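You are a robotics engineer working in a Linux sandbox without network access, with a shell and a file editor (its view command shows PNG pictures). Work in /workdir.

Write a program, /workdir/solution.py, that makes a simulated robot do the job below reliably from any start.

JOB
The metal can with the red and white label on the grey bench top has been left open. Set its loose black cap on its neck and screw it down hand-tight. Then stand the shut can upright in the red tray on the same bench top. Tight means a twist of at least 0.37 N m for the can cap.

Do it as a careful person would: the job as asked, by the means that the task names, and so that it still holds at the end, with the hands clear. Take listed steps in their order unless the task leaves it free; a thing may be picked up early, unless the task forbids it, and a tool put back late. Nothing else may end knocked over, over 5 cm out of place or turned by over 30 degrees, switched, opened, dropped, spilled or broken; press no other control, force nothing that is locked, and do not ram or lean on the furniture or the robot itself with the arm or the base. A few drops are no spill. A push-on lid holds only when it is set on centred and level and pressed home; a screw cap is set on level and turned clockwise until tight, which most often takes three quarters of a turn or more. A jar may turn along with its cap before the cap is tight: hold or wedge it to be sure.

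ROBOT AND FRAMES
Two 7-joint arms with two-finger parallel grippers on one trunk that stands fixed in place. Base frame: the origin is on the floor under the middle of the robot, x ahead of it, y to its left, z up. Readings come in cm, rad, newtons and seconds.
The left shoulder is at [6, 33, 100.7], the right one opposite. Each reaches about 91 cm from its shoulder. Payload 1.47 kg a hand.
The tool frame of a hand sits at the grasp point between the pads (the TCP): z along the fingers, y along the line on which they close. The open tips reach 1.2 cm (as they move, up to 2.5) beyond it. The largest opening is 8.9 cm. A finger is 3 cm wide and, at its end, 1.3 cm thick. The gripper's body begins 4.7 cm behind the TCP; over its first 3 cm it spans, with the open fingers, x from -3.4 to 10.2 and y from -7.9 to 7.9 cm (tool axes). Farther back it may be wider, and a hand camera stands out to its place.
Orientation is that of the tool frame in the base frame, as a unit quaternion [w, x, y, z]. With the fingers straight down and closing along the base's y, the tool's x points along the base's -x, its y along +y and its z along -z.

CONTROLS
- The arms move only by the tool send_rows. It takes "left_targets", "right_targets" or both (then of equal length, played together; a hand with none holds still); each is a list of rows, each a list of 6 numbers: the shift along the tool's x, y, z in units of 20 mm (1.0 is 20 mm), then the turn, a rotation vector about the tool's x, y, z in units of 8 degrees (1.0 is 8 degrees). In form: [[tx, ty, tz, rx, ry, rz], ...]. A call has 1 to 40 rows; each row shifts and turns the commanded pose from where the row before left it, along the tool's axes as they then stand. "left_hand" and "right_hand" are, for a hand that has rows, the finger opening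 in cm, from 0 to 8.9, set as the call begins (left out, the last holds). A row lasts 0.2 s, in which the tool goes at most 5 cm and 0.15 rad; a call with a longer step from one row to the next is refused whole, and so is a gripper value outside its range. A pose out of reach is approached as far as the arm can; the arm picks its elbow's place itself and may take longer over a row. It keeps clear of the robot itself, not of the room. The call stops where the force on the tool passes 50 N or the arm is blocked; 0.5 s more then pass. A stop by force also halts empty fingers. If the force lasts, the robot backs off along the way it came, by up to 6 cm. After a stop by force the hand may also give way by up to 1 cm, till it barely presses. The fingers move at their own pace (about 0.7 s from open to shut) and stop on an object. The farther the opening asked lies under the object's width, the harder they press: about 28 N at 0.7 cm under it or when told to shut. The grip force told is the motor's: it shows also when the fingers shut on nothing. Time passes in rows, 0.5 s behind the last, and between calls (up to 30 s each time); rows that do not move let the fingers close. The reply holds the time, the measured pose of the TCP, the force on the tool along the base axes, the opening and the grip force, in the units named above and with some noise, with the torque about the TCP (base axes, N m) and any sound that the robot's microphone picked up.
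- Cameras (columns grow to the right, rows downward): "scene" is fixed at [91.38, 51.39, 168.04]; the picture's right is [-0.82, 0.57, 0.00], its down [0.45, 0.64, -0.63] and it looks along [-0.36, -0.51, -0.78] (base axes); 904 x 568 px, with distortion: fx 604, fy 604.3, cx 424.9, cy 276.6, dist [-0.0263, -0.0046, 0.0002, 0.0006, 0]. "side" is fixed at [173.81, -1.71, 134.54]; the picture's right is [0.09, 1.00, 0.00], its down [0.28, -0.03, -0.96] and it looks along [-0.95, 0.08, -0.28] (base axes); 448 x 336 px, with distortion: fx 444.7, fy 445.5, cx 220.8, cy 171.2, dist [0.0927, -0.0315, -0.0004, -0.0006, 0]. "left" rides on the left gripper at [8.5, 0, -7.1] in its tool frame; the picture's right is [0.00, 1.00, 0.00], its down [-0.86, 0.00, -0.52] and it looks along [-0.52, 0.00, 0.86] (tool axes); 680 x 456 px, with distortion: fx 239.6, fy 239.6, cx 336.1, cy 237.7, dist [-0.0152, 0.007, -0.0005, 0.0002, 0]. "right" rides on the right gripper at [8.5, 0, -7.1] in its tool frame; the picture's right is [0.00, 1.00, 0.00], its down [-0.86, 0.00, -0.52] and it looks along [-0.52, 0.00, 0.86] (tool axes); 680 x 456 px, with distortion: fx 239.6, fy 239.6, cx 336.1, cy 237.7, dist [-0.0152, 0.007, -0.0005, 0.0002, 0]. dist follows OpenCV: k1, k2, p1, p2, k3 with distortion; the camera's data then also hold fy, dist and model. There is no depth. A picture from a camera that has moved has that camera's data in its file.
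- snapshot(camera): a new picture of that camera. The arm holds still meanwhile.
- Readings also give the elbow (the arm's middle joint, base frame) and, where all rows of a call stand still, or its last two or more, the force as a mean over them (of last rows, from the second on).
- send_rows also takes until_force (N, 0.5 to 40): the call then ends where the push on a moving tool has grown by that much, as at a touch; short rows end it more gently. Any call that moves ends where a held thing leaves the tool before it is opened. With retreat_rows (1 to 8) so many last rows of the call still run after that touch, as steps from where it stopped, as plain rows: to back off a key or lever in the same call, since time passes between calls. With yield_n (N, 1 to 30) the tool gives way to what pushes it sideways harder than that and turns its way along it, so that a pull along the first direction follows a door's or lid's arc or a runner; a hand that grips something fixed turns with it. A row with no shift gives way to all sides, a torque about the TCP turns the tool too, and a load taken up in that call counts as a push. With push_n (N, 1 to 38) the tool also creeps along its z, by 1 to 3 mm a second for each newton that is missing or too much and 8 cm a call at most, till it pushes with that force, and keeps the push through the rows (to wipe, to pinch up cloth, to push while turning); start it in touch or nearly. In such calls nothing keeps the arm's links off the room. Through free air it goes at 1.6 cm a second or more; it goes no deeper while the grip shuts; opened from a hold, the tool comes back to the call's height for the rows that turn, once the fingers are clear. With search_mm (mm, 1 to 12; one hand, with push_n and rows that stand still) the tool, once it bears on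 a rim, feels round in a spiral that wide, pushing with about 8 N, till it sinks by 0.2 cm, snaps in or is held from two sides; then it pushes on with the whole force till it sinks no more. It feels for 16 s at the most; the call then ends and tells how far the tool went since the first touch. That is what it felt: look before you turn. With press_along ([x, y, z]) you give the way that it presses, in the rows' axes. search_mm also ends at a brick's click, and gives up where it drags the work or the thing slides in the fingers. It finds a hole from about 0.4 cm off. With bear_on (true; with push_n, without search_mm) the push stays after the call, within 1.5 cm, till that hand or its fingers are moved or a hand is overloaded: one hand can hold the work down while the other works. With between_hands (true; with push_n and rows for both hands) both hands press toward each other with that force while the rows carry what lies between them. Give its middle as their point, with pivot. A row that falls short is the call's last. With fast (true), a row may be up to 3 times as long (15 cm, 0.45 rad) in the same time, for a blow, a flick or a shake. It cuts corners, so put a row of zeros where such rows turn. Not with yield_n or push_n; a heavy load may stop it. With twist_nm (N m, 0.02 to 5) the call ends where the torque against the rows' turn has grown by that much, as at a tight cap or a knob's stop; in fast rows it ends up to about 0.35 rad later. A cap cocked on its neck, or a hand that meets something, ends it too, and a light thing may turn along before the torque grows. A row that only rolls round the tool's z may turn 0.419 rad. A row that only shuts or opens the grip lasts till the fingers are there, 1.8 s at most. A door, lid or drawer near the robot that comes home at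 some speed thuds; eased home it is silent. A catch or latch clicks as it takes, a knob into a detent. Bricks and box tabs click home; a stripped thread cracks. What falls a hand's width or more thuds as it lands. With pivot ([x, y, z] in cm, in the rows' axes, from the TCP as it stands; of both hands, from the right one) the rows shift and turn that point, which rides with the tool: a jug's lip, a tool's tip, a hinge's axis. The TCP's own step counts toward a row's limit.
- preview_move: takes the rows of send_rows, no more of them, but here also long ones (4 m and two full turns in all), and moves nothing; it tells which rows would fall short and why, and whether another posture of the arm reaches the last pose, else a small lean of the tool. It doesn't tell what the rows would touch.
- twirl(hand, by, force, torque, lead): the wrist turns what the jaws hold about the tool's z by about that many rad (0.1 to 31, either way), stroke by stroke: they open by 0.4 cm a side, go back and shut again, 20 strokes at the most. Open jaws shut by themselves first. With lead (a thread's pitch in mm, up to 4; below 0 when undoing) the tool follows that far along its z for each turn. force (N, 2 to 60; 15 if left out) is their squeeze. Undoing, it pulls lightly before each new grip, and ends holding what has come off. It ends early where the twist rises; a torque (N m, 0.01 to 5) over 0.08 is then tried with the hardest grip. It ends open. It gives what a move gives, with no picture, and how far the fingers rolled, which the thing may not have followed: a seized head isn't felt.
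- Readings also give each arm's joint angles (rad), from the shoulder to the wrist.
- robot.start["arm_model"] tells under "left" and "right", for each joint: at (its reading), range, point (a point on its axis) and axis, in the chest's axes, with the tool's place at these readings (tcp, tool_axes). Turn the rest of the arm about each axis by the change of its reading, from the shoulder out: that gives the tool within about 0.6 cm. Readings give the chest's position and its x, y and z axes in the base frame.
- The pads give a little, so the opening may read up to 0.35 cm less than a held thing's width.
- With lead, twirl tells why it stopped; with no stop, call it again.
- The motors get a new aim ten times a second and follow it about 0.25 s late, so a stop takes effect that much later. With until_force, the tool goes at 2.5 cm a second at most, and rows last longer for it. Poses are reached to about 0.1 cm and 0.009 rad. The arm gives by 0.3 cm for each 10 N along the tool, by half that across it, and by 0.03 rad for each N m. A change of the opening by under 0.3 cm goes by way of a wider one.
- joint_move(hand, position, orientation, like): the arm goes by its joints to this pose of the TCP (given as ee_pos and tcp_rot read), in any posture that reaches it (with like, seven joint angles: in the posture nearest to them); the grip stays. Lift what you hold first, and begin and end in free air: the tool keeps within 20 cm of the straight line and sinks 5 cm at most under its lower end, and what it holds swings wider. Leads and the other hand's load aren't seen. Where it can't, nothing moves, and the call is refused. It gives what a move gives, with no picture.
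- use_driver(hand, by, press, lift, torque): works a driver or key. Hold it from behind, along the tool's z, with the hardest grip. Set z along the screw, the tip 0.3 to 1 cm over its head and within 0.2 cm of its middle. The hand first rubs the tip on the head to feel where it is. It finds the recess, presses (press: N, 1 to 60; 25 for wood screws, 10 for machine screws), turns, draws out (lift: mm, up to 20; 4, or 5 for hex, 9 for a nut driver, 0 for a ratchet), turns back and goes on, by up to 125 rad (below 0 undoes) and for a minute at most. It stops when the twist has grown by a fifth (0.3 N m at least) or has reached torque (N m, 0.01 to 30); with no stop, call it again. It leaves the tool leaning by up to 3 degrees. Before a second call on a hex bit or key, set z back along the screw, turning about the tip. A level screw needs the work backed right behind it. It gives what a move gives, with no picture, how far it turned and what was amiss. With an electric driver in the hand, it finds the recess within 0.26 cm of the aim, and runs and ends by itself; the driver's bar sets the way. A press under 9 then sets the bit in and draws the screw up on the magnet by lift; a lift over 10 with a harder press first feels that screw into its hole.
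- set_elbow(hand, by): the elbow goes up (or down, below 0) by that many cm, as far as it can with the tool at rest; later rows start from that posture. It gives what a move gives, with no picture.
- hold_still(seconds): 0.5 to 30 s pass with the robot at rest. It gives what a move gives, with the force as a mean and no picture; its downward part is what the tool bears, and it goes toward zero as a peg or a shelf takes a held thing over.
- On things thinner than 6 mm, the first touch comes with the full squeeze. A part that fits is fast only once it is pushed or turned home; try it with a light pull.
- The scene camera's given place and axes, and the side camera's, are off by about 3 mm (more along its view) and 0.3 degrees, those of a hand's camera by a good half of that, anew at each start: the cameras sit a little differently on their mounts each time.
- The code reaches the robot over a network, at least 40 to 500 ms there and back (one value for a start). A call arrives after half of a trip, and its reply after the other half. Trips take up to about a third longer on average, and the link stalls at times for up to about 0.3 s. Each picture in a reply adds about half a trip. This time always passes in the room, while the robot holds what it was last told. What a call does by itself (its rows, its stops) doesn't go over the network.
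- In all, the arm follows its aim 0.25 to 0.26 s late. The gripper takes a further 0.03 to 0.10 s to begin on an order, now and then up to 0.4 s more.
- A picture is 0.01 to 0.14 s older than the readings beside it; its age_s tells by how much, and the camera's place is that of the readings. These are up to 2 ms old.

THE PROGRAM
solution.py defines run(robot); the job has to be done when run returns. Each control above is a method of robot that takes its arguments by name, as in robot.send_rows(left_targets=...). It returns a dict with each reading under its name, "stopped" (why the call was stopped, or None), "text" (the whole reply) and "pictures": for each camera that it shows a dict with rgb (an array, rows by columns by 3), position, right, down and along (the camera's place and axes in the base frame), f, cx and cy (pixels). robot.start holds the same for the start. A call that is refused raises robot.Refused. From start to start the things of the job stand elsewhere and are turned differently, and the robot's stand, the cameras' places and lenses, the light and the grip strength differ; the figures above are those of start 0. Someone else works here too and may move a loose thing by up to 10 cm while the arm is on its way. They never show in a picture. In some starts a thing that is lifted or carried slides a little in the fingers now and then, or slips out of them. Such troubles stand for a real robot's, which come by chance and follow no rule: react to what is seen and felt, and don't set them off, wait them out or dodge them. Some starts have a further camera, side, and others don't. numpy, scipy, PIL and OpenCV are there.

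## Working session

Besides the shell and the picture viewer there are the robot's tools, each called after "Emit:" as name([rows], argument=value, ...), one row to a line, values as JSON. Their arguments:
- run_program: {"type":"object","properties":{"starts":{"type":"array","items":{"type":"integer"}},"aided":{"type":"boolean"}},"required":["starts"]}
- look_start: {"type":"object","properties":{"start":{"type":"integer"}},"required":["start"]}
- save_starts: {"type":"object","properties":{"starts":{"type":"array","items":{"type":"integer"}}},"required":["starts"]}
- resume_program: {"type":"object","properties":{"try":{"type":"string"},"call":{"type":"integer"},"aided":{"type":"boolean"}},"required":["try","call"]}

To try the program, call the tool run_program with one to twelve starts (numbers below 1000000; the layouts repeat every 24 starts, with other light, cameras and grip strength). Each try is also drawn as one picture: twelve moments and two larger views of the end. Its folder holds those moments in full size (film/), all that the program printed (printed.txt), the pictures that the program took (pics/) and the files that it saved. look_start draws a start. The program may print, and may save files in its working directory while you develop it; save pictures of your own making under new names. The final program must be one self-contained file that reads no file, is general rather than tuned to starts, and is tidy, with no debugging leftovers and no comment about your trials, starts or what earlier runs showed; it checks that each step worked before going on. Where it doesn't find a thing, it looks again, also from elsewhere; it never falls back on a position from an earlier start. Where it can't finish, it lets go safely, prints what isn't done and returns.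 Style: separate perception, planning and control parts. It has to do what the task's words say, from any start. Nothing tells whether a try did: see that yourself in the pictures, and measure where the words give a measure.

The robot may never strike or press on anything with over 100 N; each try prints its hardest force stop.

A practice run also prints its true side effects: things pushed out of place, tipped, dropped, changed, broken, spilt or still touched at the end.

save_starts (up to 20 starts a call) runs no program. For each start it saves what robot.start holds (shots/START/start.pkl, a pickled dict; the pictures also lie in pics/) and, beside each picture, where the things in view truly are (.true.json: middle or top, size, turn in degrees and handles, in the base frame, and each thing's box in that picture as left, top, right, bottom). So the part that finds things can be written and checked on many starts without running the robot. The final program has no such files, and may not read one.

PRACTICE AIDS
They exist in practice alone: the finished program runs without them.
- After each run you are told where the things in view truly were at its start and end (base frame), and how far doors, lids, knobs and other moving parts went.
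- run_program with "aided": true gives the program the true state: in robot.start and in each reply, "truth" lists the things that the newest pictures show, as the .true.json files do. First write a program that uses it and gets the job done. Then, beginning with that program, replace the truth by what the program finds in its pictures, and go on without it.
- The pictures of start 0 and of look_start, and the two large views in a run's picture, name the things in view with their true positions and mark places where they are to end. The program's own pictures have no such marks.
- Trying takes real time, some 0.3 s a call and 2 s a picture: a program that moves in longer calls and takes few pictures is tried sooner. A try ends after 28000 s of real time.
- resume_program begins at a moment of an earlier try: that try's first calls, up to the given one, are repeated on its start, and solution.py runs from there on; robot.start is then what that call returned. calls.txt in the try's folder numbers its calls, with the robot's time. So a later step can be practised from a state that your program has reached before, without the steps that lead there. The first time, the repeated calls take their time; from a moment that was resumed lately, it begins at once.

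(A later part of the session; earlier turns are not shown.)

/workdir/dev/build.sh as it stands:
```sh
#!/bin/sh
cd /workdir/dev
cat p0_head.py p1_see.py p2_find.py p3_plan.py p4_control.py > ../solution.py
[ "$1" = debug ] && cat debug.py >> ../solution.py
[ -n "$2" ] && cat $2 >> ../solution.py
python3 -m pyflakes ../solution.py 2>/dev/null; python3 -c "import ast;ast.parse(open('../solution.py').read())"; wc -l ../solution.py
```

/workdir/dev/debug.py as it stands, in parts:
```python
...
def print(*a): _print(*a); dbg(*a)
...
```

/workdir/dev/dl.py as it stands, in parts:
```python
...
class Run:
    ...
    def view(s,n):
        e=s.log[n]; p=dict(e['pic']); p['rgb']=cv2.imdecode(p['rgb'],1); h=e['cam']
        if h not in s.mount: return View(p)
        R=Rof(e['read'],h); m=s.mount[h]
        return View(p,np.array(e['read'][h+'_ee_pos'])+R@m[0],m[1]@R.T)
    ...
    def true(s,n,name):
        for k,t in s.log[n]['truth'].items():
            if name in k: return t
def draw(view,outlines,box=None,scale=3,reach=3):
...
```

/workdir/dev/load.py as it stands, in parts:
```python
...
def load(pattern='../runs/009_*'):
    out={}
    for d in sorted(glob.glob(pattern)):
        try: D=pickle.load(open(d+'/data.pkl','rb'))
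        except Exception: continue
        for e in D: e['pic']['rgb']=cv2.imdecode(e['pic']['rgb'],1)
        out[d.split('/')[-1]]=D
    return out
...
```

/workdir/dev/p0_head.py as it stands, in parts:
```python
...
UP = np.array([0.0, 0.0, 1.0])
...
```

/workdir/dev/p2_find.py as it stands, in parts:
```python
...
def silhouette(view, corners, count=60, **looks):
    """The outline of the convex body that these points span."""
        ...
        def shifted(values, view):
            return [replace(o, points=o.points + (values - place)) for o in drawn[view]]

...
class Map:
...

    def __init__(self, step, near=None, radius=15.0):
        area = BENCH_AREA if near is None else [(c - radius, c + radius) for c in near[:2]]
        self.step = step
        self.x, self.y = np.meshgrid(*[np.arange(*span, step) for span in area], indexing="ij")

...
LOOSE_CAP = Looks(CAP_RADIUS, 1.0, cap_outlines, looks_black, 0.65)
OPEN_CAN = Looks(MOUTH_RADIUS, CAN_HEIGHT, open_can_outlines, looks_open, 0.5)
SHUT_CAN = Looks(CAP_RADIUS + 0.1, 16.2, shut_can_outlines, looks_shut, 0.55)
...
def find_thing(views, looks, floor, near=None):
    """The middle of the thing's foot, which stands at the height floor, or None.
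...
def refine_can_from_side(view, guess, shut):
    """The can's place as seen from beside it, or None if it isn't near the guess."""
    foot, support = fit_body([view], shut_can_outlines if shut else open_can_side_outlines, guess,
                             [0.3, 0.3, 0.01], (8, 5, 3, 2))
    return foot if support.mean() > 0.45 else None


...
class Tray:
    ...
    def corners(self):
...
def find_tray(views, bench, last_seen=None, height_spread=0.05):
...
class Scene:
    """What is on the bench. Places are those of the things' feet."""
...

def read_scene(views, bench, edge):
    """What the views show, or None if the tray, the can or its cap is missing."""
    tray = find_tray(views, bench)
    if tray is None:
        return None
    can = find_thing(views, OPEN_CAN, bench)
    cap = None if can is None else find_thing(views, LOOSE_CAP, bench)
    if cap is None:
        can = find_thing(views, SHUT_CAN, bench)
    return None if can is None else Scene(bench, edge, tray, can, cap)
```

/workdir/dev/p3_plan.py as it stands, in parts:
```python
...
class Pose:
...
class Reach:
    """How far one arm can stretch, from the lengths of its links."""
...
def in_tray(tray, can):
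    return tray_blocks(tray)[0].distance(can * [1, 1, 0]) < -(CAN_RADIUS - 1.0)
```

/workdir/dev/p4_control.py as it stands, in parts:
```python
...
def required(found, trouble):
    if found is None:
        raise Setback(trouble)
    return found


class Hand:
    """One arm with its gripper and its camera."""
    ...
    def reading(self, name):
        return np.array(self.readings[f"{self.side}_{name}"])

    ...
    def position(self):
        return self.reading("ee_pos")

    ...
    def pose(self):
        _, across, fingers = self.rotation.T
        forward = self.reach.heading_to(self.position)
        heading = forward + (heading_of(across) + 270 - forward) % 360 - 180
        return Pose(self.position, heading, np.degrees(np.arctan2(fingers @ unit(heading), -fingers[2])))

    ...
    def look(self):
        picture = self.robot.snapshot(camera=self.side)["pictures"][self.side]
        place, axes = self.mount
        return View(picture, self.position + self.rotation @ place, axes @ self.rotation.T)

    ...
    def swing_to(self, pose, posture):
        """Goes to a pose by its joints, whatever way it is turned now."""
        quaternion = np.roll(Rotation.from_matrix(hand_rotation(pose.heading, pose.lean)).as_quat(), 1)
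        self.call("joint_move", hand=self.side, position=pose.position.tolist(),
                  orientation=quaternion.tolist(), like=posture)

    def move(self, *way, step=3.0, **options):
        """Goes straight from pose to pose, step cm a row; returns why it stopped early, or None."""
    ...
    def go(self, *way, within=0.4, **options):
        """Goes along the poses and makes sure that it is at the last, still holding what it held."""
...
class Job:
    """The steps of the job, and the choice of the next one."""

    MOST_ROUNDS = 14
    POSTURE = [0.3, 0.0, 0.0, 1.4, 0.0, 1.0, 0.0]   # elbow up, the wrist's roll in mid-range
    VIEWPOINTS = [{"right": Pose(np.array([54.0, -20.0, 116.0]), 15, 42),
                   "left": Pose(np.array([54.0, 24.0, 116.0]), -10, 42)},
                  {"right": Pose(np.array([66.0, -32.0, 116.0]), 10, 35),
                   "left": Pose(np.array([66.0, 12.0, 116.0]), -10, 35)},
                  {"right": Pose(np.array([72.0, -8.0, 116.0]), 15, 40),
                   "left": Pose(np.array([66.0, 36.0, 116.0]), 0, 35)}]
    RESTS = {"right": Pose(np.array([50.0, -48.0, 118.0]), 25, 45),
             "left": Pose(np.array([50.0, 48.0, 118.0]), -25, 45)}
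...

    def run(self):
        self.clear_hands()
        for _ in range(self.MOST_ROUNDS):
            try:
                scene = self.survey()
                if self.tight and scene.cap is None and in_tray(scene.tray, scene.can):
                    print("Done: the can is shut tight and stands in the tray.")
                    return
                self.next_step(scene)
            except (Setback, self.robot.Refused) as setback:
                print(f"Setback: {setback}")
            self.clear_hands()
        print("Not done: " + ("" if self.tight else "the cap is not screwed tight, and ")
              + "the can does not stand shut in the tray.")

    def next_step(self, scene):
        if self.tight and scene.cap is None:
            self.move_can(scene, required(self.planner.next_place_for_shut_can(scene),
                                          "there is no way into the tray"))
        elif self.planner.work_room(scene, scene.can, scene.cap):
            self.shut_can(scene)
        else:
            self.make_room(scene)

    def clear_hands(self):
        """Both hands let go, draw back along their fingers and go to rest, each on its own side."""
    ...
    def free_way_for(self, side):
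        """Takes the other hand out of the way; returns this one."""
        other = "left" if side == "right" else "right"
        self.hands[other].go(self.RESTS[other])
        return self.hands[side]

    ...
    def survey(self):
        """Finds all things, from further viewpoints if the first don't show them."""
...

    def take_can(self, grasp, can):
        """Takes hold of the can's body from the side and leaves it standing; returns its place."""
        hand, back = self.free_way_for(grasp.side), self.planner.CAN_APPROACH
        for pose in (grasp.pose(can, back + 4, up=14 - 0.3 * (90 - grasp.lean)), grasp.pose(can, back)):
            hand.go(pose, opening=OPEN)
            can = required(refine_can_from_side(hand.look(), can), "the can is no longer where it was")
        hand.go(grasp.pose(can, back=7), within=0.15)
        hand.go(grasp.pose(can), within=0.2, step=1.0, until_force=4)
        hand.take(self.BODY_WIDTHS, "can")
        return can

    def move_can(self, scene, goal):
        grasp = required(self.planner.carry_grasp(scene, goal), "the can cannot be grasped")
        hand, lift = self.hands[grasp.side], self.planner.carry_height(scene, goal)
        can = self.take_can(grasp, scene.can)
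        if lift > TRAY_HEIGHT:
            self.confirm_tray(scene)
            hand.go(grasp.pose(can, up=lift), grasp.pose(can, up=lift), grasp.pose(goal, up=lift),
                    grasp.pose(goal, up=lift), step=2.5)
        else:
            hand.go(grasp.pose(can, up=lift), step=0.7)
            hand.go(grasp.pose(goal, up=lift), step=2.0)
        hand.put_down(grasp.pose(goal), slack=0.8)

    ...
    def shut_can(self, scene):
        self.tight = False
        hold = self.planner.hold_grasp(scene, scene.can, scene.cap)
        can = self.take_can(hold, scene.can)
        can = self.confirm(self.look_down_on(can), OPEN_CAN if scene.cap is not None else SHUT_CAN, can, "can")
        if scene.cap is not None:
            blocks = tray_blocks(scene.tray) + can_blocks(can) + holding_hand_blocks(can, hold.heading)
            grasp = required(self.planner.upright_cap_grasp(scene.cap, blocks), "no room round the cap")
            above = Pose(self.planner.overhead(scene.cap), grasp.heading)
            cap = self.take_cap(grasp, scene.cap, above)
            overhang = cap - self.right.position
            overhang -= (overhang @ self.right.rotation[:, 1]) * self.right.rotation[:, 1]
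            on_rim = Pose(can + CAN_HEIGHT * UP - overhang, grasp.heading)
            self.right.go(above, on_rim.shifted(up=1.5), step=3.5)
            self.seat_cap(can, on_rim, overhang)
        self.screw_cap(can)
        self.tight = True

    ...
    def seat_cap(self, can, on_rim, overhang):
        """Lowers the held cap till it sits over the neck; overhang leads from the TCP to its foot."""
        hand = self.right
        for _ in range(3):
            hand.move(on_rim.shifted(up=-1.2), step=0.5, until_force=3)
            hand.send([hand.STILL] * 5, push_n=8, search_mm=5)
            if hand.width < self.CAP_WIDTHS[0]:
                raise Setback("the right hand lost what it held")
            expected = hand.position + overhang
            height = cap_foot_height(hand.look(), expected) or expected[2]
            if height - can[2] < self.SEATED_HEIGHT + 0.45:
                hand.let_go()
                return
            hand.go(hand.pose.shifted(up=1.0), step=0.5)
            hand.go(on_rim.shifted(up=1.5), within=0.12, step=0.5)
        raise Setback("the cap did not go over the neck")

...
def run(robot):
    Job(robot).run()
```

```bash
cd /workdir/dev; python3 - <<'EOF'
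s=open('p2_find.py').read()
s=s.replace("def __init__(self, step, near=None, radius=15.0):","def __init__(self, step, near=None, radius=5.0):")
a=s.index("def read_scene(")
s=s[:a]+'''def read_scene(views, bench, edge):
    """What the views show, or None if the tray, the can or its cap is missing."""
    tray = find_tray(views, bench)
    if tray is None:
        return None
    can = find_thing(views, OPEN_CAN, bench)
    if can is None:
        can = find_thing(views, SHUT_CAN, bench)
        return None if can is None else Scene(bench, edge, tray, can)
    cap = find_thing(views, LOOSE_CAP, bench)
    return None if cap is None else Scene(bench, edge, tray, can, cap)
'''
open('p2_find.py','w').write(s)
s=open('p4_control.py').read()
s=s.replace("def take_can(self, grasp, can):","def take_can(self, grasp, scene):")
s=s.replace('''        hand, back = self.free_way_for(grasp.side), self.planner.CAN_APPROACH
''','''        hand, back, can = self.free_way_for(grasp.side), self.planner.CAN_APPROACH, scene.can
''')
s=s.replace('''            can = required(refine_can_from_side(hand.look(), can), "the can is no longer where it was")''','''            can = required(refine_can_from_side(hand.look(), can, shut=scene.cap is None),
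                           "the can is no longer where it was")''')
s=s.replace("self.take_can(grasp, scene.can)","self.take_can(grasp, scene)").replace("self.take_can(hold, scene.can)","self.take_can(hold, scene)")
a=s.index("    def run(self):"); b=s.index("    def next_step(")
s=s[:a]+'''    def run(self):
        setbacks = []
        self.clear_hands()
        for _ in range(self.MOST_ROUNDS):
            try:
                scene = self.survey()
                if self.tight and scene.cap is None and in_tray(scene.tray, scene.can):
                    print("Done: the can is shut tight and stands in the tray.")
                    return
                self.next_step(scene)
                setbacks.clear()
            except (Setback, self.robot.Refused) as setback:
                print(f"Setback: {setback}")
                setbacks.append(str(setback))
            self.clear_hands()
            if setbacks and setbacks.count(setbacks[-1]) == self.MOST_REPEATS:
                break
        print("Not done: " + ("" if self.tight else "the cap is not screwed tight, and ")
              + "the can does not stand shut in the tray.")

'''+s[b:]
s=s.replace("    MOST_ROUNDS = 14\n","    MOST_ROUNDS, MOST_REPEATS = 16, 3\n")
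s=s.replace('''        for _ in range(3):
            hand.move(on_rim.shifted(up=-1.2)''','''        for _ in range(2):
            hand.move(on_rim.shifted(up=-1.2)''')
s=s.replace('''            hand.go(hand.pose.shifted(up=1.0), step=0.5)
            hand.go(on_rim.shifted(up=1.5), within=0.12, step=0.5)
''','''            hand.go(replace(hand.pose, position=hand.position * [1, 1, 0] + (on_rim.position[2] + 1.5) * UP),
                    step=0.5)
            if height - expected[2] > 0.5:
                break
            hand.go(on_rim.shifted(up=1.5), within=0.12, step=0.5)
''')
open('p4_control.py','w').write(s)
EOF
./build.sh debug
```

```text
1214 ../solution.py
```

Emit:
run_program(starts=[2,3,4,5,6,7,8,9,11,12,13,14], aided=true)

```text
start 2: the program ran to its end; ended at 381 s after 162 calls; force stops 0; side effects: none; picture: runs/018_start2/film.png
truly, at the start (base frame, cm): empty cement can middle [75.6, -1.4, 88.4], turned -69.0 degrees; red parts tray middle [71.0, 28.3, 84.2], turned -109.0 degrees
truly, at the end (base frame, cm): empty cement can middle [68.3, -10.8, 88.4], turned -71.0 degrees; red parts tray middle [71.0, 28.3, 84.2], turned -109.0 degrees
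truly, parts that move: left out button slides from 0 (shut) to 4 (open) mm: -0 at the start, -0 to -0 on the way, -0 at the end
The cap is tightened to 0.67 N m.
Setback: the right hand did not get through: out of reach
Setback: the right hand did not get through: out of reach
Setback: the right hand did not get through: out of reach
Not done: the can does not stand shut in the tray.

start 3: the program ran to its end; ended at 421 s after 206 calls; force stops 0; side effects: none; picture: runs/018_start3/film.png
truly, at the start (base frame, cm): empty cement can middle [77.1, 9.1, 88.4], turned -177.0 degrees; red parts tray middle [67.7, 29.2, 84.2], turned -89.0 degrees; can cap middle [67.0, -15.0, 80.8], turned -90.0 degrees
truly, at the end (base frame, cm): empty cement can middle [71.1, 9.5, 88.4], turned -178.0 degrees; red parts tray middle [67.7, 29.2, 84.2], turned -89.0 degrees
truly, parts that move: left out button slides from 0 (shut) to 4 (open) mm: -0 at the start, -0 to -0 on the way, -0 at the end
The cap is tightened to 0.61 N m.
Setback: the right hand did not get through: out of reach
Setback: the right hand did not get through: out of reach
Setback: the tray is no longer where it was
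Setback: the tray is no longer where it was
Setback: the tray is no longer where it was
Not done: the can does not stand shut in the tray.

start 4: the program ran to its end; ended at 338 s after 156 calls; force stops 0; side effects: none; picture: runs/018_start4/film.png
truly, at the start (base frame, cm): empty cement can middle [88.1, -1.5, 88.4], turned -7.0 degrees; red parts tray middle [70.9, 22.6, 84.2], turned -43.0 degrees
truly, at the end (base frame, cm): empty cement can middle [70.8, 22.5, 88.8], turned -6.0 degrees; red parts tray middle [70.9, 22.6, 84.2], turned -43.0 degrees; can cap middle [70.8, 22.5, 96.8], turned 6.0 degrees; sponge middle [94.0, 39.5, 81.6]
truly, parts that move: left out button slides from 0 (shut) to 4 (open) mm: -0 at the start, -0 to -0 on the way, -0 at the end; right out button slides from 0 (shut) to 4 (open) mm: -0 at the start, -0 to -0 on the way, -0 at the end; left in button slides from 0 (shut) to 4 (open) mm: -0 at the start, -0 to -0 on the way, -0 at the end; right in button slides from 0 (shut) to 4 (open) mm: -0 at the start, -0 to -0 on the way, -0 at the end
The cap is tightened to 0.70 N m.
Setback: the right hand did not get through: out of reach
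Done: the can is shut tight and stands in the tray.

start 5: the program ran to its end; ended at 309 s after 142 calls; force stops 0; side effects: none; picture: runs/018_start5/film.png
truly, at the start (base frame, cm): empty cement can middle [71.9, 2.2, 88.4], turned 33.0 degrees; red parts tray middle [72.0, 37.5, 84.2], turned 77.0 degrees
truly, at the end (base frame, cm): empty cement can middle [64.2, -2.9, 88.4], turned 31.0 degrees; red parts tray middle [72.0, 37.5, 84.2], turned 77.0 degrees
truly, parts that move: left out button slides from 0 (shut) to 4 (open) mm: -0 at the start, -0 to -0 on the way, -0 at the end
The cap is tightened to 0.66 N m.
Setback: the right hand did not get through: out of reach
Setback: the right hand did not get through: out of reach
Setback: the right hand did not get through: out of reach
Not done: the can does not stand shut in the tray.

start 6: the program ran to its end; ended at 305 s after 135 calls; force stops 0; side effects: none; picture: runs/018_start6/film.png
truly, at the start (base frame, cm): empty cement can middle [81.4, -7.7, 88.4], turned 77.0 degrees; red parts tray middle [66.1, 33.0, 84.2], turned 35.0 degrees
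truly, at the end (base frame, cm): empty cement can middle [65.1, -4.9, 88.4], turned 80.0 degrees; red parts tray middle [66.1, 33.0, 84.2], turned 35.0 degrees
truly, parts that move: left out button slides from 0 (shut) to 4 (open) mm: -0 at the start, -0 to -0 on the way, -0 at the end
The cap is tightened to 0.68 N m.
Setback: the right hand did not get through: out of reach
Setback: the right hand did not get through: out of reach
Setback: the right hand did not get through: out of reach
Not done: the can does not stand shut in the tray.

start 7: the program ran to its end; ended at 378 s after 154 calls; force stops 0; side effects: none; picture: runs/018_start7/film.png
truly, at the start (base frame, cm): empty cement can middle [73.7, -5.6, 88.4], turned -4.0 degrees; red parts tray middle [71.4, 38.2, 84.2], turned -15.0 degrees
truly, at the end (base frame, cm): empty cement can middle [68.4, -10.3, 88.4], turned -6.0 degrees; red parts tray middle [71.4, 38.2, 84.2], turned -15.0 degrees
truly, parts that move: left out button slides from 0 (shut) to 4 (open) mm: -0 at the start, -0 to -0 on the way, -0 at the end
The cap is tightened to 0.62 N m.
Setback: the right hand did not get through: out of reach
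Setback: the right hand did not get through: out of reach
Setback: the right hand did not get through: out of reach
Not done: the can does not stand shut in the tray.

start 8: the program ran to its end; ended at 300 s after 133 calls; force stops 0; side effects: none; picture: runs/018_start8/film.png
truly, at the start (base frame, cm): empty cement can middle [79.3, -1.1, 88.4], turned 147.0 degrees; red parts tray middle [73.3, 27.8, 84.2], turned 116.0 degrees
truly, at the end (base frame, cm): empty cement can middle [73.3, 28.2, 88.8], turned 142.0 degrees; red parts tray middle [73.3, 27.8, 84.2], turned 116.0 degrees; can cap middle [73.3, 28.2, 96.8], turned 0.0 degrees
truly, parts that move: left out button slides from 0 (shut) to 4 (open) mm: -0 at the start, -0 to -0 on the way, -0 at the end; enabling button slides from 0 (shut) to 4 (open) mm: -0 at the start, -0 to -0 on the way, -0 at the end; mode switch turns from 0 (shut) to 60 (open) degrees: 0 at the start, 0 to 0 on the way, 0 at the end
The cap is tightened to 0.67 N m.
Done: the can is shut tight and stands in the tray.

start 9: the program ran to its end; ended at 328 s after 144 calls; force stops 0; side effects: none; picture: runs/018_start9/film.png
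truly, at the start (base frame, cm): empty cement can middle [82.6, -13.9, 88.4], turned 92.0 degrees; red parts tray middle [73.5, 30.3, 84.2], turned -21.0 degrees
truly, at the end (base frame, cm): empty cement can middle [65.6, -6.8, 88.4], turned 80.0 degrees; red parts tray middle [73.5, 30.3, 84.2], turned -21.0 degrees
truly, parts that move: left out button slides from 0 (shut) to 4 (open) mm: -0 at the start, -0 to -0 on the way, -0 at the end
The cap is tightened to 0.61 N m.
Setback: the right hand did not get through: out of reach
Setback: the right hand did not get through: out of reach
Setback: the right hand did not get through: out of reach
Not done: the can does not stand shut in the tray.

start 11: the program ran to its end; ended at 414 s after 183 calls; force stops 0; side effects: stock tipped; stock was dropped, not set down; picture: runs/018_start11/film.png
truly, at the start (base frame, cm): empty cement can middle [70.3, -10.2, 88.4], turned 180.0 degrees; red parts tray middle [70.4, 23.0, 84.2], turned 70.0 degrees
truly, at the end (base frame, cm): empty cement can middle [8.0, -17.3, 8.5], turned -74.0 degrees; red parts tray middle [70.4, 23.0, 84.2], turned 70.0 degrees
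truly, parts that move: left out button slides from 0 (shut) to 4 (open) mm: -0 at the start, -0 to -0 on the way, -0 at the end; enabling button slides from 0 (shut) to 4 (open) mm: -0 at the start, -0 to -0 on the way, -0 at the end
The cap is tightened to 0.61 N m.
Setback: the right hand lost what it held
Setback: the right hand did not get through: out of reach
Setback: could not find the can, its cap or the tray
Setback: could not find the can, its cap or the tray
Setback: could not find the can, its cap or the tray
Not done: the can does not stand shut in the tray.

start 12: the program ran to its end; ended at 355 s after 170 calls; force stops 0; side effects: none; picture: runs/018_start12/film.png
truly, at the start (base frame, cm): empty cement can middle [83.6, -0.6, 88.4], turned 136.0 degrees; red parts tray middle [71.0, 47.4, 84.2], turned -54.0 degrees
truly, at the end (base frame, cm): empty cement can middle [77.6, 28.9, 88.4], turned 137.0 degrees; red parts tray middle [71.0, 47.4, 84.2], turned -54.0 degrees; can cap middle [77.6, 28.9, 96.4], turned 11.0 degrees
truly, parts that move: left out button slides from 0 (shut) to 4 (open) mm: -0 at the start, -0 to -0 on the way, -0 at the end; enabling button slides from 0 (shut) to 4 (open) mm: -0 at the start, -0 to -0 on the way, -0 at the end; mode switch turns from 0 (shut) to 60 (open) degrees: 0 at the start, 0 to 0 on the way, 0 at the end
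The cap is tightened to 0.67 N m.
Setback: the tray is no longer where it was
Setback: the tray is no longer where it was
Setback: the tray is no longer where it was
Not done: the can does not stand shut in the tray.

start 13: the program ran to its end; ended at 320 s after 149 calls; force stops 0; side effects: none; picture: runs/018_start13/film.png
truly, at the start (base frame, cm): empty cement can middle [66.8, 3.0, 88.4], turned 38.0 degrees; red parts tray middle [72.8, 29.7, 84.2], turned 80.0 degrees
truly, at the end (base frame, cm): empty cement can middle [66.7, -7.0, 88.4], turned 38.0 degrees; red parts tray middle [72.8, 29.7, 84.2], turned 80.0 degrees
truly, parts that move: left out button slides from 0 (shut) to 4 (open) mm: -0 at the start, -0 to -0 on the way, -0 at the end
The cap is tightened to 0.62 N m.
Setback: the right hand did not get through: out of reach
Setback: the right hand did not get through: out of reach
Setback: the right hand did not get through: out of reach
Not done: the can does not stand shut in the tray.

start 14: the program ran to its end; ended at 358 s after 142 calls; force stops 0; side effects: none; picture: runs/018_start14/film.png
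truly, at the start (base frame, cm): empty cement can middle [79.8, 9.1, 88.4], turned 151.0 degrees; red parts tray middle [67.0, 30.9, 84.2], turned -78.0 degrees
truly, at the end (base frame, cm): empty cement can middle [62.9, -0.8, 88.4], turned 149.0 degrees; red parts tray middle [67.0, 30.9, 84.2], turned -78.0 degrees
truly, parts that move: left out button slides from 0 (shut) to 4 (open) mm: -0 at the start, -0 to -0 on the way, -0 at the end
The cap is tightened to 0.62 N m.
Setback: the right hand did not get through: out of reach
Setback: the right hand did not get through: out of reach
Setback: the right hand did not get through: out of reach
Not done: the can does not stand shut in the tray.
```

```bash
cd /workdir/runs; for s in 2 5 14 4; do echo "--- $s"; grep -m1 -B9 "out of reach" 018_start$s/log.txt | cut -c1-200; done; echo; grep -m1 -B8 "tray is no" 018_start12/log.txt | cut -c1-200;  grep -m1 -B8 "tray is no" 018_start3/log.txt | cut -c1-200; echo --- 11; grep -m1 -B16 -A22 "lost what" 018_start11/log.txt | cut -c1-220
```

```text
--- 2
        TRUE ment can [68.2, -10.9, 89.5] 0 -69.0
        TRUE can cap [68.2, -10.9, 97.4] 0 5.0
  #93 [244] r send_ 10  p=[67.04  6.96 91.57] F=[ 0.  1. -0.] Tz=-0.04 w=7.72 q=-2.1  
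        TRUE ment can [67.5, 7.3, 89.5] 1 -69.0
        TRUE can cap [67.6, 7.3, 97.5] 1 6.0
  #94 [246] r send_ 1  p=[67.08  6.9  91.58] F=[-1. -0. -0.] Tz=0.0 w=7.72 q=-2.1  
  #95 [247] r send_ 1  p=[67.08  6.9  91.57] F=[-0.  0. -1.] Tz=-0.02 w=7.72 q=-2.1  
  #96 [248] r send_ 1  p=[67.09  6.9  91.55] F=[-0.  0. -1.] Tz=0.02 w=7.72 q=-2.0  
  #97 [249] r send_ 1  p=[67.1   6.93 91.5 ] F=[ 1.  1. -0.] Tz=0.03 w=7.72 q=-2.0  
Setback: the right hand did not get through: out of reach
--- 5
  #85 [201] r send_ 1  p=[59.   -6.83 94.23] F=[-0. -0.  0.] Tz=-0.01 w=8.83 q=-0.8  
  #86 [205] r send_ 8 {'until_force': 4} p=[63.56 -3.27 90.31] F=[-0.  1. -0.] Tz=-0.03 w=8.83 q=-0.9  
  #87 [206] r send_ 4 {'right_hand': 0.0} p=[63.56 -3.3  90.32] F=[ 1.  0. -0.] Tz=0.02 w=7.89 q=-0.9  
  #88 [207] r send_ 2  p=[63.67 -3.31 91.54] F=[-0. -0. -1.] Tz=0.02 w=7.89 q=-0.9  
        TRUE ment can [64.1, -3.0, 89.6] 0 32.0
        TRUE can cap [64.1, -2.9, 97.6] 0 8.0
  #89 [209] r send_ 11  p=[67.87  7.49 91.59] F=[-0.  1. -0.] Tz=0.0 w=7.89 q=-2.2  
        TRUE ment can [68.3, 7.9, 89.7] 1 32.0
        TRUE can cap [68.4, 7.8, 97.6] 1 8.0
Setback: the right hand did not get through: out of reach
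--- 14
  #85 [236] r send_ 7 {'until_force': 4} p=[62.17 -1.06 90.23] F=[ 0. -1. -0.] Tz=-0.01 w=8.82 q=-0.7  
  #86 [238] r send_ 4 {'right_hand': 0.0} p=[62.15 -1.07 90.25] F=[-1.  0.  1.] Tz=0.0 w=7.91 q=-0.7  
        TRUE ment can [62.8, -0.7, 88.4] 0 151.0
  #87 [239] r send_ 2  p=[62.33 -1.22 91.6 ] F=[ 1.  0. -1.] Tz=-0.01 w=7.91 q=-0.7  
        TRUE ment can [62.9, -0.8, 89.8] 0 150.0
        TRUE can cap [62.9, -0.8, 97.7] 0 7.0
  #88 [241] r send_ 8  p=[67.44  6.92 91.4 ] F=[-0.  0.  0.] Tz=-0.05 w=7.91 q=-2.0  
        TRUE ment can [68.1, 7.3, 89.6] 0 150.0
        TRUE can cap [68.1, 7.3, 97.5] 0 7.0
Setback: the right hand did not get through: out of reach
--- 4
  #111 [252] r send_ 7 {'until_force': 4} p=[67.56  4.16 90.11] F=[-1.  1. -0.] Tz=-0.01 w=8.87 q=-1.1  
  #112 [252] r send_ 1 {'until_force': 4} p=[67.47  4.49 90.15] F=[ 0. -1. -1.] Tz=0.04 w=8.87 q=-1.1  
  #113 [254] r send_ 4 {'right_hand': 0.0} p=[67.48  4.49 90.17] F=[-0.  0.  0.] Tz=0.01 w=7.8 q=-1.1  
  #114 snap right
  #115 snap left
      find_tray -> Tray(centre=array([71.04, 22.62, 80.04]), heading=np.float64(137.99335054940607)) (0.2s)
  #116 [257] r send_ 15  p=[ 68.1    8.22 101.21] F=[-0.  1. -1.] Tz=0.01 w=7.8 q=-2.3  
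        TRUE ment can [68.4, 8.4, 99.4] 0 -10.0
        TRUE can cap [68.4, 8.5, 107.4] 0 2.0
Setback: the right hand did not get through: out of reach

  #115 [264] l send_ 1  p=[71.46 29.38 93.99] F=[ 0. -0.  0.] Tz=0.0 w=8.9 q=0.0  
  #116 [268] l send_ 7 {'until_force': 4} p=[77.05 29.07 89.98] F=[ 0. -0. -0.] Tz=-0.01 w=8.9 q=0.0  
  #117 [269] l send_ 4 {'left_hand': 0.0} p=[77.05 29.06 89.98] F=[-2. -0.  0.] Tz=0.01 w=7.83 q=0.0  
        TRUE ment can [77.6, 29.0, 88.4] 0 137.0
        TRUE can cap [77.6, 29.0, 96.4] 0 11.0
  #118 snap right
  #119 snap left
      find_tray -> None (0.3s)
Setback: the tray is no longer where it was
  #155 [341] l send_ 2  p=[64.92  9.5  94.34] F=[ 1. -0. -1.] Tz=0.04 w=8.87 q=1.9  
  #156 [344] l send_ 8 {'until_force': 4} p=[70.53  9.6  90.06] F=[0. 0. 0.] Tz=0.03 w=8.87 q=1.9  
  #157 [345] l send_ 1 {'until_force': 4} p=[70.71  9.43 90.25] F=[ 0.  0. -0.] Tz=-0.01 w=8.87 q=1.9  
  #158 [347] l send_ 4 {'left_hand': 0.0} p=[70.72  9.42 90.3 ] F=[-0.  1.  2.] Tz=-0.01 w=7.96 q=1.9  
        TRUE can cap [71.1, 9.4, 96.4] 0 9.0
  #159 snap right
  #160 snap left
      find_tray -> None (0.3s)
Setback: the tray is no longer where it was
--- 11
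  #104 [251] l send_ 9  p=[ 50.01  47.96 118.04] F=[-0. -0. -0.] Tz=0.02 w=8.91 q=-0.8  
  #105 [253] r send_ 7 {'right_hand': 8.9} p=[ 57.16  -4.81 102.  ] F=[ 0. -0.  0.] Tz=0.03 w=8.85 q=-0.9  
  #106 snap right
      refine_can_from_side -> [66.78  3.52 79.96] (0.0s)
  #107 [255] r send_ 3 {'right_hand': 8.9} p=[59.71 -2.56 95.27] F=[-1.  0. -0.] Tz=0.0 w=8.85 q=-1.0  
  #108 snap right
      refine_can_from_side -> [66.79  3.46 79.97] (0.0s)
  #109 [256] r send_ 2  p=[61.72 -0.96 93.65] F=[-0.  0. -0.] Tz=0.01 w=8.85 q=-1.0  
  #110 [260] r send_ 8 {'until_force': 4} p=[66.38  3.12 90.21] F=[ 0. -0.  0.] Tz=-0.01 w=8.85 q=-1.1  
  #111 [262] r send_ 4 {'right_hand': 0.0} p=[66.35  3.15 90.23] F=[ 0.  0. -1.] Tz=0.0 w=7.73 q=-1.1  
  #112 snap right
  #113 snap left
      find_tray -> Tray(centre=array([70.46, 23.04, 79.97]), heading=np.float64(70.26226877617599)) (0.3s)
  #114 [265] r send_ 15  p=[ 66.24   3.38 101.17] F=[0. 0. 0.] Tz=-0.05 w=0.01 q=-2.1 stopped in row 7 (right hand): the held thing left the tool; the commanded pose is now the 
        TRUE ment can [67.0, 3.7, 88.4] 0 174.0
        TRUE can cap [67.0, 3.7, 96.4] 0 3.0
Setback: the right hand lost what it held
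== clear_hands
  #115 [267] r send_ 3 {'right_hand': 6.2} p=[ 66.35   3.24 101.16] F=[ 1. -0.  1.] Tz=-0.01 w=6.22 q=-2.1  
  #116 [269] r send_ 6  p=[ 60.97  -1.34 105.09] F=[-0. -1.  0.] Tz=0.0 w=6.22 q=-2.1  
  #117 [270] r send_ 1  p=[ 61.    -1.33 105.14] F=[ 0. -0. -1.] Tz=0.02 w=6.22 q=-2.1  
  #118 [275] r send_ 17 {'right_hand': 8.9} p=[ 50.37 -47.97 118.09] F=[ 0. -0. -0.] Tz=-0.01 w=8.9 q=-3.1  
  #119 [279] r joint 0  p=[ 50.02 -47.96 118.02] F=[ 0.  1. -1.] Tz=-0.01 w=8.9 q=[ 0.5 -0.6 -0.8  2.1  0.1  0.9 -0.8]  
  #120 [280] l joint 0  p=[ 50.    48.03 118.05] F=[ 0. -1. -0.] Tz=0.01 w=8.91 q=[ 0.5 -0.6 -0.8  2.1  0.1  0.9 -0.8]  
== survey
  #121 [283] r send_ 10  p=[ 53.83 -20.11 115.91] F=[ 0. -0.  0.] Tz=-0.04 w=8.9 q=0.0  
  #122 [286] l send_ 9  p=[ 53.98  23.98 115.85] F=[ 0. -0.  0.] Tz=0.01 w=8.91 q=0.0  
  #123 snap right
  #124 snap left
      find_tray -> Tray(centre=array([70.48, 23.07, 79.92]), heading=np.float64(70.26123571487427)) (0.3s)
      find_thing -> None (0.8s)
      find_thing -> [67.17  3.71 79.96] (0.9s)
      read_scene -> Scene(bench=np.float64(79.96225259460746), edge=60.0, tray=Tray(centre=array([70.48, 23.07, 79.92]), heading=np.float64(70.26123571487427)), can=array([67.17,  3.71, 79.96]), cap=None) (2.0s)
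== move_can
== take_can
  #125 [291] l send_ 9  p=[ 50.01  47.91 118.14] F=[ 1. -1.  1.] Tz=0.0 w=8.91 q=-0.8  
  #126 [293] r send_ 8 {'right_hand': 8.9} p=[ 57.6   -4.56 102.25] F=[-0.  1.  0.] Tz=-0.03 w=8.9 q=-0.9  
  #127 snap right
      refine_can_from_side -> [67.18  3.8  79.96] (0.0s)
```

```bash
cd /workdir/dev; cat > exp11.py <<'EOF'
def experiment(spy):
    job=Job(spy); job.clear_hands()
    m=spy.start['arm_model']
    for s in ('left','right'): print(s,'range',m[s]['range'],'\n at',m[s]['at'],'\n point',m[s]['point'],'\n axis',m[s]['axis'],'\n tcp',m[s]['tcp'],m[s]['tool_axes'])
    hand=job.right
    for hd in (38,15):
        hand.go(Pose(np.array([57,-10,108.]),hd,55))
        for y in (-3,3,9,15,21):
            hand.move(Pose(np.array([66,y,102.]),hd,55),step=2)
            print(hd,y,hand.position,hand.reading('joint angles'),hand.reading('elbow'),[l for l in hand.readings['text'].split('\n') if not l.startswith(('left_','right_','chest','t:'))])
        hand.move(Pose(np.array([57,-10,108.]),hd,55)); hand.swing_to(job.RESTS['right'],job.POSTURE)
    hand=job.left
    for hd in (-38,-15):
        hand.go(Pose(np.array([57,10,108.]),hd,55))
        for y in (3,-3,-9,-15,-21):
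            hand.move(Pose(np.array([66,y,102.]),hd,55),step=2)
            print(hd,y,hand.position,hand.reading('joint angles'),hand.reading('elbow'),[l for l in hand.readings['text'].split('\n') if not l.startswith(('left_','right_','chest','t:'))])
        hand.move(Pose(np.array([57,10,108.]),hd,55)); hand.swing_to(job.RESTS['left'],job.POSTURE)
EOF
./build.sh debug exp11.py
```

```text
1232 ../solution.py
```

Emit:
run_program(starts=[0], aided=true)

```text
start 0: the program ran to its end; ended at 81 s after 34 calls; force stops 0; side effects: none; picture: runs/019_start0/film.png
truly, at the start (base frame, cm): empty cement can middle [78.3, -5.5, 88.4], turned -178.0 degrees; red parts tray middle [73.1, 27.4, 84.2], turned 119.0 degrees
truly, at the end (base frame, cm): empty cement can middle [78.3, -5.5, 88.4], turned -178.0 degrees; red parts tray middle [73.1, 27.4, 84.2], turned 119.0 degrees
ol's z of: [3.665, -2.443]"]
15 -3 [ 66.04  -3.04 102.24] [-1.91 -0.34  2.29  2.05 -0.34 -0.09  0.62] [ 14.02 -21.93 127.2 ] ["right joints allow a turn about the tool's z of: [3.84, -4.363]"]
15 3 [ 66.12   3.   101.93] [-1.87 -0.46  2.31  1.92 -0.26 -0.02  0.68] [ 14.21 -18.52 125.68] ["right joints allow a turn about the tool's z of: [3.491, -4.363]"]
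15 9 [ 65.84   9.16 101.99] [-1.82 -0.57  2.33  1.75 -0.21  0.09  0.72] [ 14.4  -15.33 123.25] ["right joints allow a turn about the tool's z of: [3.316, -4.363]"]
15 15 [ 65.94  15.09 101.91] [-1.86 -0.69  2.39  1.54 -0.2   0.2   0.78] [ 15.47 -13.33 121.02] ["right joints allow a turn about the tool's z of: [3.142, -4.363]"]
15 21 [ 66.04  20.96 102.04] [-1.9  -0.84  2.44  1.27 -0.13  0.35  0.79] [ 17.4  -11.02 117.45] ["right joints allow a turn about the tool's z of: [2.793, -4.189]"]
-38 3 [ 66.03   2.81 102.06] [ 1.45  0.47 -1.1   1.89  1.65  0.45 -1.44] [ 12.45  18.33 126.02] ["left joints allow a turn about the tool's z of: [1.571, -4.538]"]
-38 -3 [ 65.99  -2.96 102.04] [ 1.46  0.58 -1.06  1.78  1.66  0.42 -1.33] [ 12.69  15.23 123.6 ] ["left joints allow a turn about the tool's z of: [1.745, -4.363]"]
-38 -9 [ 65.89  -9.02 101.96] [ 1.45  0.69 -1.01  1.65  1.57  0.39 -1.13] [ 12.74  12.8  121.37] ["left joints allow a turn about the tool's z of: [1.92, -4.189]"]
-38 -15 [ 66.08 -15.04 102.04] [ 1.43  0.83 -1.    1.48  1.49  0.39 -0.92] [ 13.75  10.18 118.59] ["left joints allow a turn about the tool's z of: [2.094, -3.84]"]
-38 -21 [ 65.92 -20.96 102.14] [ 1.4   0.98 -1.03  1.28  1.38  0.44 -0.68] [ 14.73   8.33 114.96] ["left joints allow a turn about the tool's z of: [2.443, -3.665]"]
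-15 3 [ 65.99   3.07 102.02] [-1.93 -0.34  2.31  2.06 -0.31 -0.1   0.6 ] [ 14.05  22.19 127.16] ["left joints allow a turn about the tool's z of: [4.538, -3.84]"]
-15 -3 [ 66.07  -3.05 101.98] [-1.84 -0.46  2.29  1.92 -0.24 -0.02  0.67] [ 14.44  18.47 125.48] ["left joints allow a turn about the tool's z of: [4.363, -3.491]"]
-15 -9 [ 66.09  -9.05 101.89] [-1.83 -0.58  2.33  1.75 -0.18  0.09  0.7 ] [ 14.54  15.61 123.27] ["left joints allow a turn about the tool's z of: [4.363, -3.316]"]
-15 -15 [ 66.   -15.03 102.04] [-1.85 -0.69  2.38  1.54 -0.17  0.2   0.77] [ 15.47  13.26 120.68] ["left joints allow a turn about the tool's z of: [4.363, -3.142]"]
-15 -21 [ 65.83 -20.91 102.12] [-1.88 -0.84  2.42  1.29 -0.11  0.34  0.79] [ 16.62  10.79 117.56] ["left joints allow a turn about the tool's z of: [4.189, -2.793]"]
```

```bash
cd /workdir; head -32 runs/019_start0/printed.txt | cut -c1-420
```

```text
left range [[-3.05433, 3.05433], [-2.02458, 2.05949], [-3.05433, 3.05433], [-0.05236, 3.15905], [-3.05433, 3.05433], [-1.65806, 3.10669], [-3.05433, 3.05433]] 
 at [0.78313, -0.23946, -0.15359, 1.58389, -0.03718, 1.79402, -2.51624] 
 point [[6.0, 33.0, 0.0], [6.0, 33.0, 0.0], [1.08, 37.9, 28.46], [5.21, 34.92, 29.69], [31.07, 16.6, 44.83], [31.07, 16.6, 44.83], [37.23, 12.14, 35.14]] 
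 axis [[0.0, 0.0, -1.0], [0.7055, 0.7087, 0.0], [0.1681, -0.1673, -0.9715], [0.5919, 0.8052, -0.0363], [-0.7905, 0.571, -0.2215], [0.5856, 0.8106, 0.0], [-0.0001, 0.0, 1.0]] 
 tcp [37.23, 12.14, 20.16] [[-1.0, 0.0002, -0.0001], [0.0002, 1.0, 0.0], [0.0001, 0.0, -1.0]]
right range [[-3.05433, 3.05433], [-2.02458, 2.05949], [-3.05433, 3.05433], [-0.05236, 3.15905], [-3.05433, 3.05433], [-1.65806, 3.10669], [-3.05433, 3.05433]] 
 at [1.00915, -0.28955, -0.32917, 1.66051, -0.09407, 1.75493, -2.46598] 
 point [[6.0, -33.0, 0.0], [6.0, -33.0, 0.0], [1.55, -40.08, 28.08], [5.52, -36.95, 29.5], [31.15, -17.35, 43.36], [31.15, -17.35, 43.36], [37.08, -12.6, 33.66]] 
 axis [[0.0, 0.0, 1.0], [-0.8464, 0.5326, 0.0], [-0.152, -0.2416, 0.9584], [-0.636, 0.7662, 0.0923], [0.7672, 0.6147, 0.1831], [-0.6253, 0.7804, -0.0001], [0.0001, 0.0, -1.0]] 
 tcp [37.08, -12.6, 18.68] [[-1.0, 0.0002, -0.0001], [0.0002, 1.0, 0.0], [0.0001, 0.0, -1.0]]
38 -3 [ 66.17  -3.1  102.07] [ 1.46  0.48 -1.12  1.89  1.66  0.46 -1.45] [ 12.43 -17.89 125.53] ["right joints allow a turn about the tool's z of: [4.538, -1.571]"]
38 3 [ 65.93   3.06 101.92] [ 1.46  0.59 -1.07  1.78  1.67  0.42 -1.33] [ 12.45 -15.32 123.71] ["right joints allow a turn about the tool's z of: [4.363, -1.745]"]
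38 9 [ 66.05   9.   102.27] [ 1.46  0.71 -1.04  1.65  1.59  0.42 -1.13] [ 13.04 -12.56 121.15] ["right joints allow a turn about the tool's z of: [4.189, -1.92]"]
38 15 [ 65.84  14.85 101.85] [ 1.45  0.83 -1.01  1.49  1.5   0.4  -0.93] [ 13.53 -10.31 118.48] ["right joints allow a turn about the tool's z of: [3.84, -2.094]"]
38 21 [ 66.14  21.04 102.05] [ 1.4   0.99 -1.04  1.27  1.39  0.45 -0.67] [ 14.94  -8.13 114.65] ["right joints allow a turn about the tool's z of: [3.665, -2.443]"]
15 -3 [ 66.04  -3.04 102.24] [-1.91 -0.34  2.29  2.05 -0.34 -0.09  0.62] [ 14.02 -21.93 127.2 ] ["right joints allow a turn about the tool's z of: [3.84, -4.363]"]
15 3 [ 66.12   3.   101.93] [-1.87 -0.46  2.31  1.92 -0.26 -0.02  0.68] [ 14.21 -18.52 125.68] ["right joints allow a turn about the tool's z of: [3.491, -4.363]"]
15 9 [ 65.84   9.16 101.99] [-1.82 -0.57  2.33  1.75 -0.21  0.09  0.72] [ 14.4  -15.33 123.25] ["right joints allow a turn about the tool's z of: [3.316, -4.363]"]
15 15 [ 65.94  15.09 101.91] [-1.86 -0.69  2.39  1.54 -0.2   0.2   0.78] [ 15.47 -13.33 121.02] ["right joints allow a turn about the tool's z of: [3.142, -4.363]"]
15 21 [ 66.04  20.96 102.04] [-1.9  -0.84  2.44  1.27 -0.13  0.35  0.79] [ 17.4  -11.02 117.45] ["right joints allow a turn about the tool's z of: [2.793, -4.189]"]
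-38 3 [ 66.03   2.81 102.06] [ 1.45  0.47 -1.1   1.89  1.65  0.45 -1.44] [ 12.45  18.33 126.02] ["left joints allow a turn about the tool's z of: [1.571, -4.538]"]
-38 -3 [ 65.99  -2.96 102.04] [ 1.46  0.58 -1.06  1.78  1.66  0.42 -1.33] [ 12.69  15.23 123.6 ] ["left joints allow a turn about the tool's z of: [1.745, -4.363]"]
-38 -9 [ 65.89  -9.02 101.96] [ 1.45  0.69 -1.01  1.65  1.57  0.39 -1.13] [ 12.74  12.8  121.37] ["left joints allow a turn about the tool's z of: [1.92, -4.189]"]
-38 -15 [ 66.08 -15.04 102.04] [ 1.43  0.83 -1.    1.48  1.49  0.39 -0.92] [ 13.75  10.18 118.59] ["left joints allow a turn about the tool's z of: [2.094, -3.84]"]
-38 -21 [ 65.92 -20.96 102.14] [ 1.4   0.98 -1.03  1.28  1.38  0.44 -0.68] [ 14.73   8.33 114.96] ["left joints allow a turn about the tool's z of: [2.443, -3.665]"]
-15 3 [ 65.99   3.07 102.02] [-1.93 -0.34  2.31  2.06 -0.31 -0.1   0.6 ] [ 14.05  22.19 127.16] ["left joints allow a turn about the tool's z of: [4.538, -3.84]"]
-15 -3 [ 66.07  -3.05 101.98] [-1.84 -0.46  2.29  1.92 -0.24 -0.02  0.67] [ 14.44  18.47 125.48] ["left joints allow a turn about the tool's z of: [4.363, -3.491]"]
-15 -9 [ 66.09  -9.05 101.89] [-1.83 -0.58  2.33  1.75 -0.18  0.09  0.7 ] [ 14.54  15.61 123.27] ["left joints allow a turn about the tool's z of: [4.363, -3.316]"]
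-15 -15 [ 66.   -15.03 102.04] [-1.85 -0.69  2.38  1.54 -0.17  0.2   0.77] [ 15.47  13.26 120.68] ["left joints allow a turn about the tool's z of: [4.363, -3.142]"]
-15 -21 [ 65.83 -20.91 102.12] [-1.88 -0.84  2.42  1.29 -0.11  0.34  0.79] [ 16.62  10.79 117.56] ["left joints allow a turn about the tool's z of: [4.189, -2.793]"]
```

```bash
cd /workdir/dev; sed -n 86,91p ../runs/018_start5/calls.txt | cut -c1-200; cat > exp12.py <<'EOF'
def experiment(spy):
    job=Job.__new__(Job); st=pickle.load(open('/workdir/runs/018_start5/data.pkl','rb'))['start']
    hand=Hand.__new__(Hand); hand.robot=spy; hand.readings=dict(spy.start); hand.side='right'; hand.reach=Reach(st,'right'); hand.trail=[]
    def show(): print(hand.position,hand.reading('joint angles'),hand.reading('elbow'),[l[:400] for l in hand.readings['text'].split('\n') if not l.startswith(('left_','right_','chest','t:'))])
    show(); p=hand.pose; print(p)
    goal=replace(p,position=np.array([71.5,17.6,91.5]))
    d=(goal.position-p.position)@hand.rotation/2/11
    print(spy.r.preview_move(right_targets=[[*d,0,0,0]]*11)['text'][:600])
    for s in np.linspace(p.position,goal.position,7)[1:]:
        hand.move(replace(p,position=s),step=2); show()
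EOF
./build.sh debug exp12.py
```

```text
86 204.7 s send_rows
87 206.3 s send_rows
88 207.3 s send_rows
89 209.2 s send_rows
90 211.4 s send_rows
91 213.1 s send_rows
1224 ../solution.py
```

Emit:
resume_program(try="018_start5", call=88, aided=true)

```text
start 5: the program ran to its end; ended at 210 s after 7 calls; force stops 0; side effects: stock is still touched; picture: runs/020_start5/film.png
truly, at the start (base frame, cm): empty cement can middle [71.9, 2.2, 88.4], turned 33.0 degrees; red parts tray middle [72.0, 37.5, 84.2], turned 77.0 degrees
truly, at the end (base frame, cm): empty cement can middle [68.2, 7.8, 89.6], turned 33.0 degrees; red parts tray middle [72.0, 37.5, 84.2], turned 77.0 degrees; can cap middle [68.2, 7.8, 97.6], turned 10.0 degrees; sponge middle [89.0, 34.5, 81.6]; lasted shoe middle [103.0, 7.1, 86.9], turned -176.0 degrees; torn shoe middle [103.8, -5.6, 86.9], turned 179.0 degrees; lasted shoe middle [103.3, 23.7, 86.8], turned 178.0 degrees
truly, parts that move: left out button slides from 0 (shut) to 4 (open) mm: -0 at the start, -0 to -0 on the way, -0 at the end
[63.67 -3.24 91.56] [ 2.81 -0.61 -2.18  2.17  0.46 -0.42 -0.9 ] [ 25.52 -35.37 122.75] ["right joints allow a turn about the tool's z of: [5.585, -2.967]"]
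Pose(position=array([63.67, -3.24, 91.56]), heading=np.float64(37.68147054634579), lean=np.float64(55.15639946260435))
right hand would fall short: row 6, 7, 8, 9, 10, 11 (row 6: joint 1 at its end (1 is at the shoulder); short by 0.8 cm and 0.0 rad; another posture of the arm reaches the last pose)
[65.1   0.15 91.49] [ 3.   -0.63 -2.3   2.04  0.54 -0.4  -0.92] [ 26.74 -32.37 122.11] ["right joints allow a turn about the tool's z of: [5.76, -2.443]"]
[66.11  3.82 91.57] [ 3.06 -0.78 -2.18  1.81  0.99 -0.46 -1.44] [ 28.98 -30.53 119.42] ["right joints allow a turn about the tool's z of: [5.585, -1.571]"]
[67.61  7.21 91.44] [ 3.06 -1.16 -1.8   1.5   1.15 -0.74 -2.02] [ 33.63 -30.15 111.26] ["right joints allow a turn about the tool's z of: [5.236, -1.047]"]
[67.81  7.49 91.51] [ 3.06 -1.28 -1.67  1.45  1.1  -0.83 -2.13] [ 34.46 -30.11 108.54] ['right hand out of reach, approached as far as the arm can: row 1 (row 1: joint 1 at its end (1 is at the shoulder); short by 1.4 cm and 0.0 rad)', "right joints allow a turn about the tool's z of: [5.236, -0.873]"]
[67.78  7.49 91.46] [ 3.06 -1.28 -1.67  1.45  1.1  -0.83 -2.13] [ 34.46 -30.11 108.54] ['right hand out of reach, approached as far as the arm can: row 1 (row 1: joint 1 at its end (1 is at the shoulder); short by 1.8 cm and 0.0 rad)', "right joints allow a turn about the tool's z of: [5.236, -0.873]"]
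[67.78  7.49 91.48] [ 3.06 -1.28 -1.67  1.45  1.1  -0.83 -2.13] [ 34.46 -30.11 108.54] ['right hand out of reach, approached as far as the arm can: row 1 (row 1: joint 1 at its end (1 is at the shoulder); short by 1.8 cm and 0.0 rad)', "right joints allow a turn about the tool's z of: [5.236, -0.873]"]
```

```bash
cd /workdir/dev; cat > v6.py <<'EOF'
from dl import *
rows=[]
for name,ns in (('018_start12',(114,118,119)),('018_start3',(154,159,160))):
    r=Run(name); ims=[]
    for n in ns:
        n=max(k for k in r.log if k<=n)
        v=r.view(n); t=r.true(n,'red'); T=Tray(np.array(t['centre'][:2]+[80.]),t['yaw'])
        o=silhouette(v,T.corners(),100,contrast=-1,image='redness',least_step=.08)
        ims.append(cv2.resize(draw(v,[o],None,1),(560,376)))
    rows.append(np.hstack(ims))
cv2.imwrite('../pics/z.png',np.vstack(rows))
EOF
python3 v6.py
```

```text
(no output)
```

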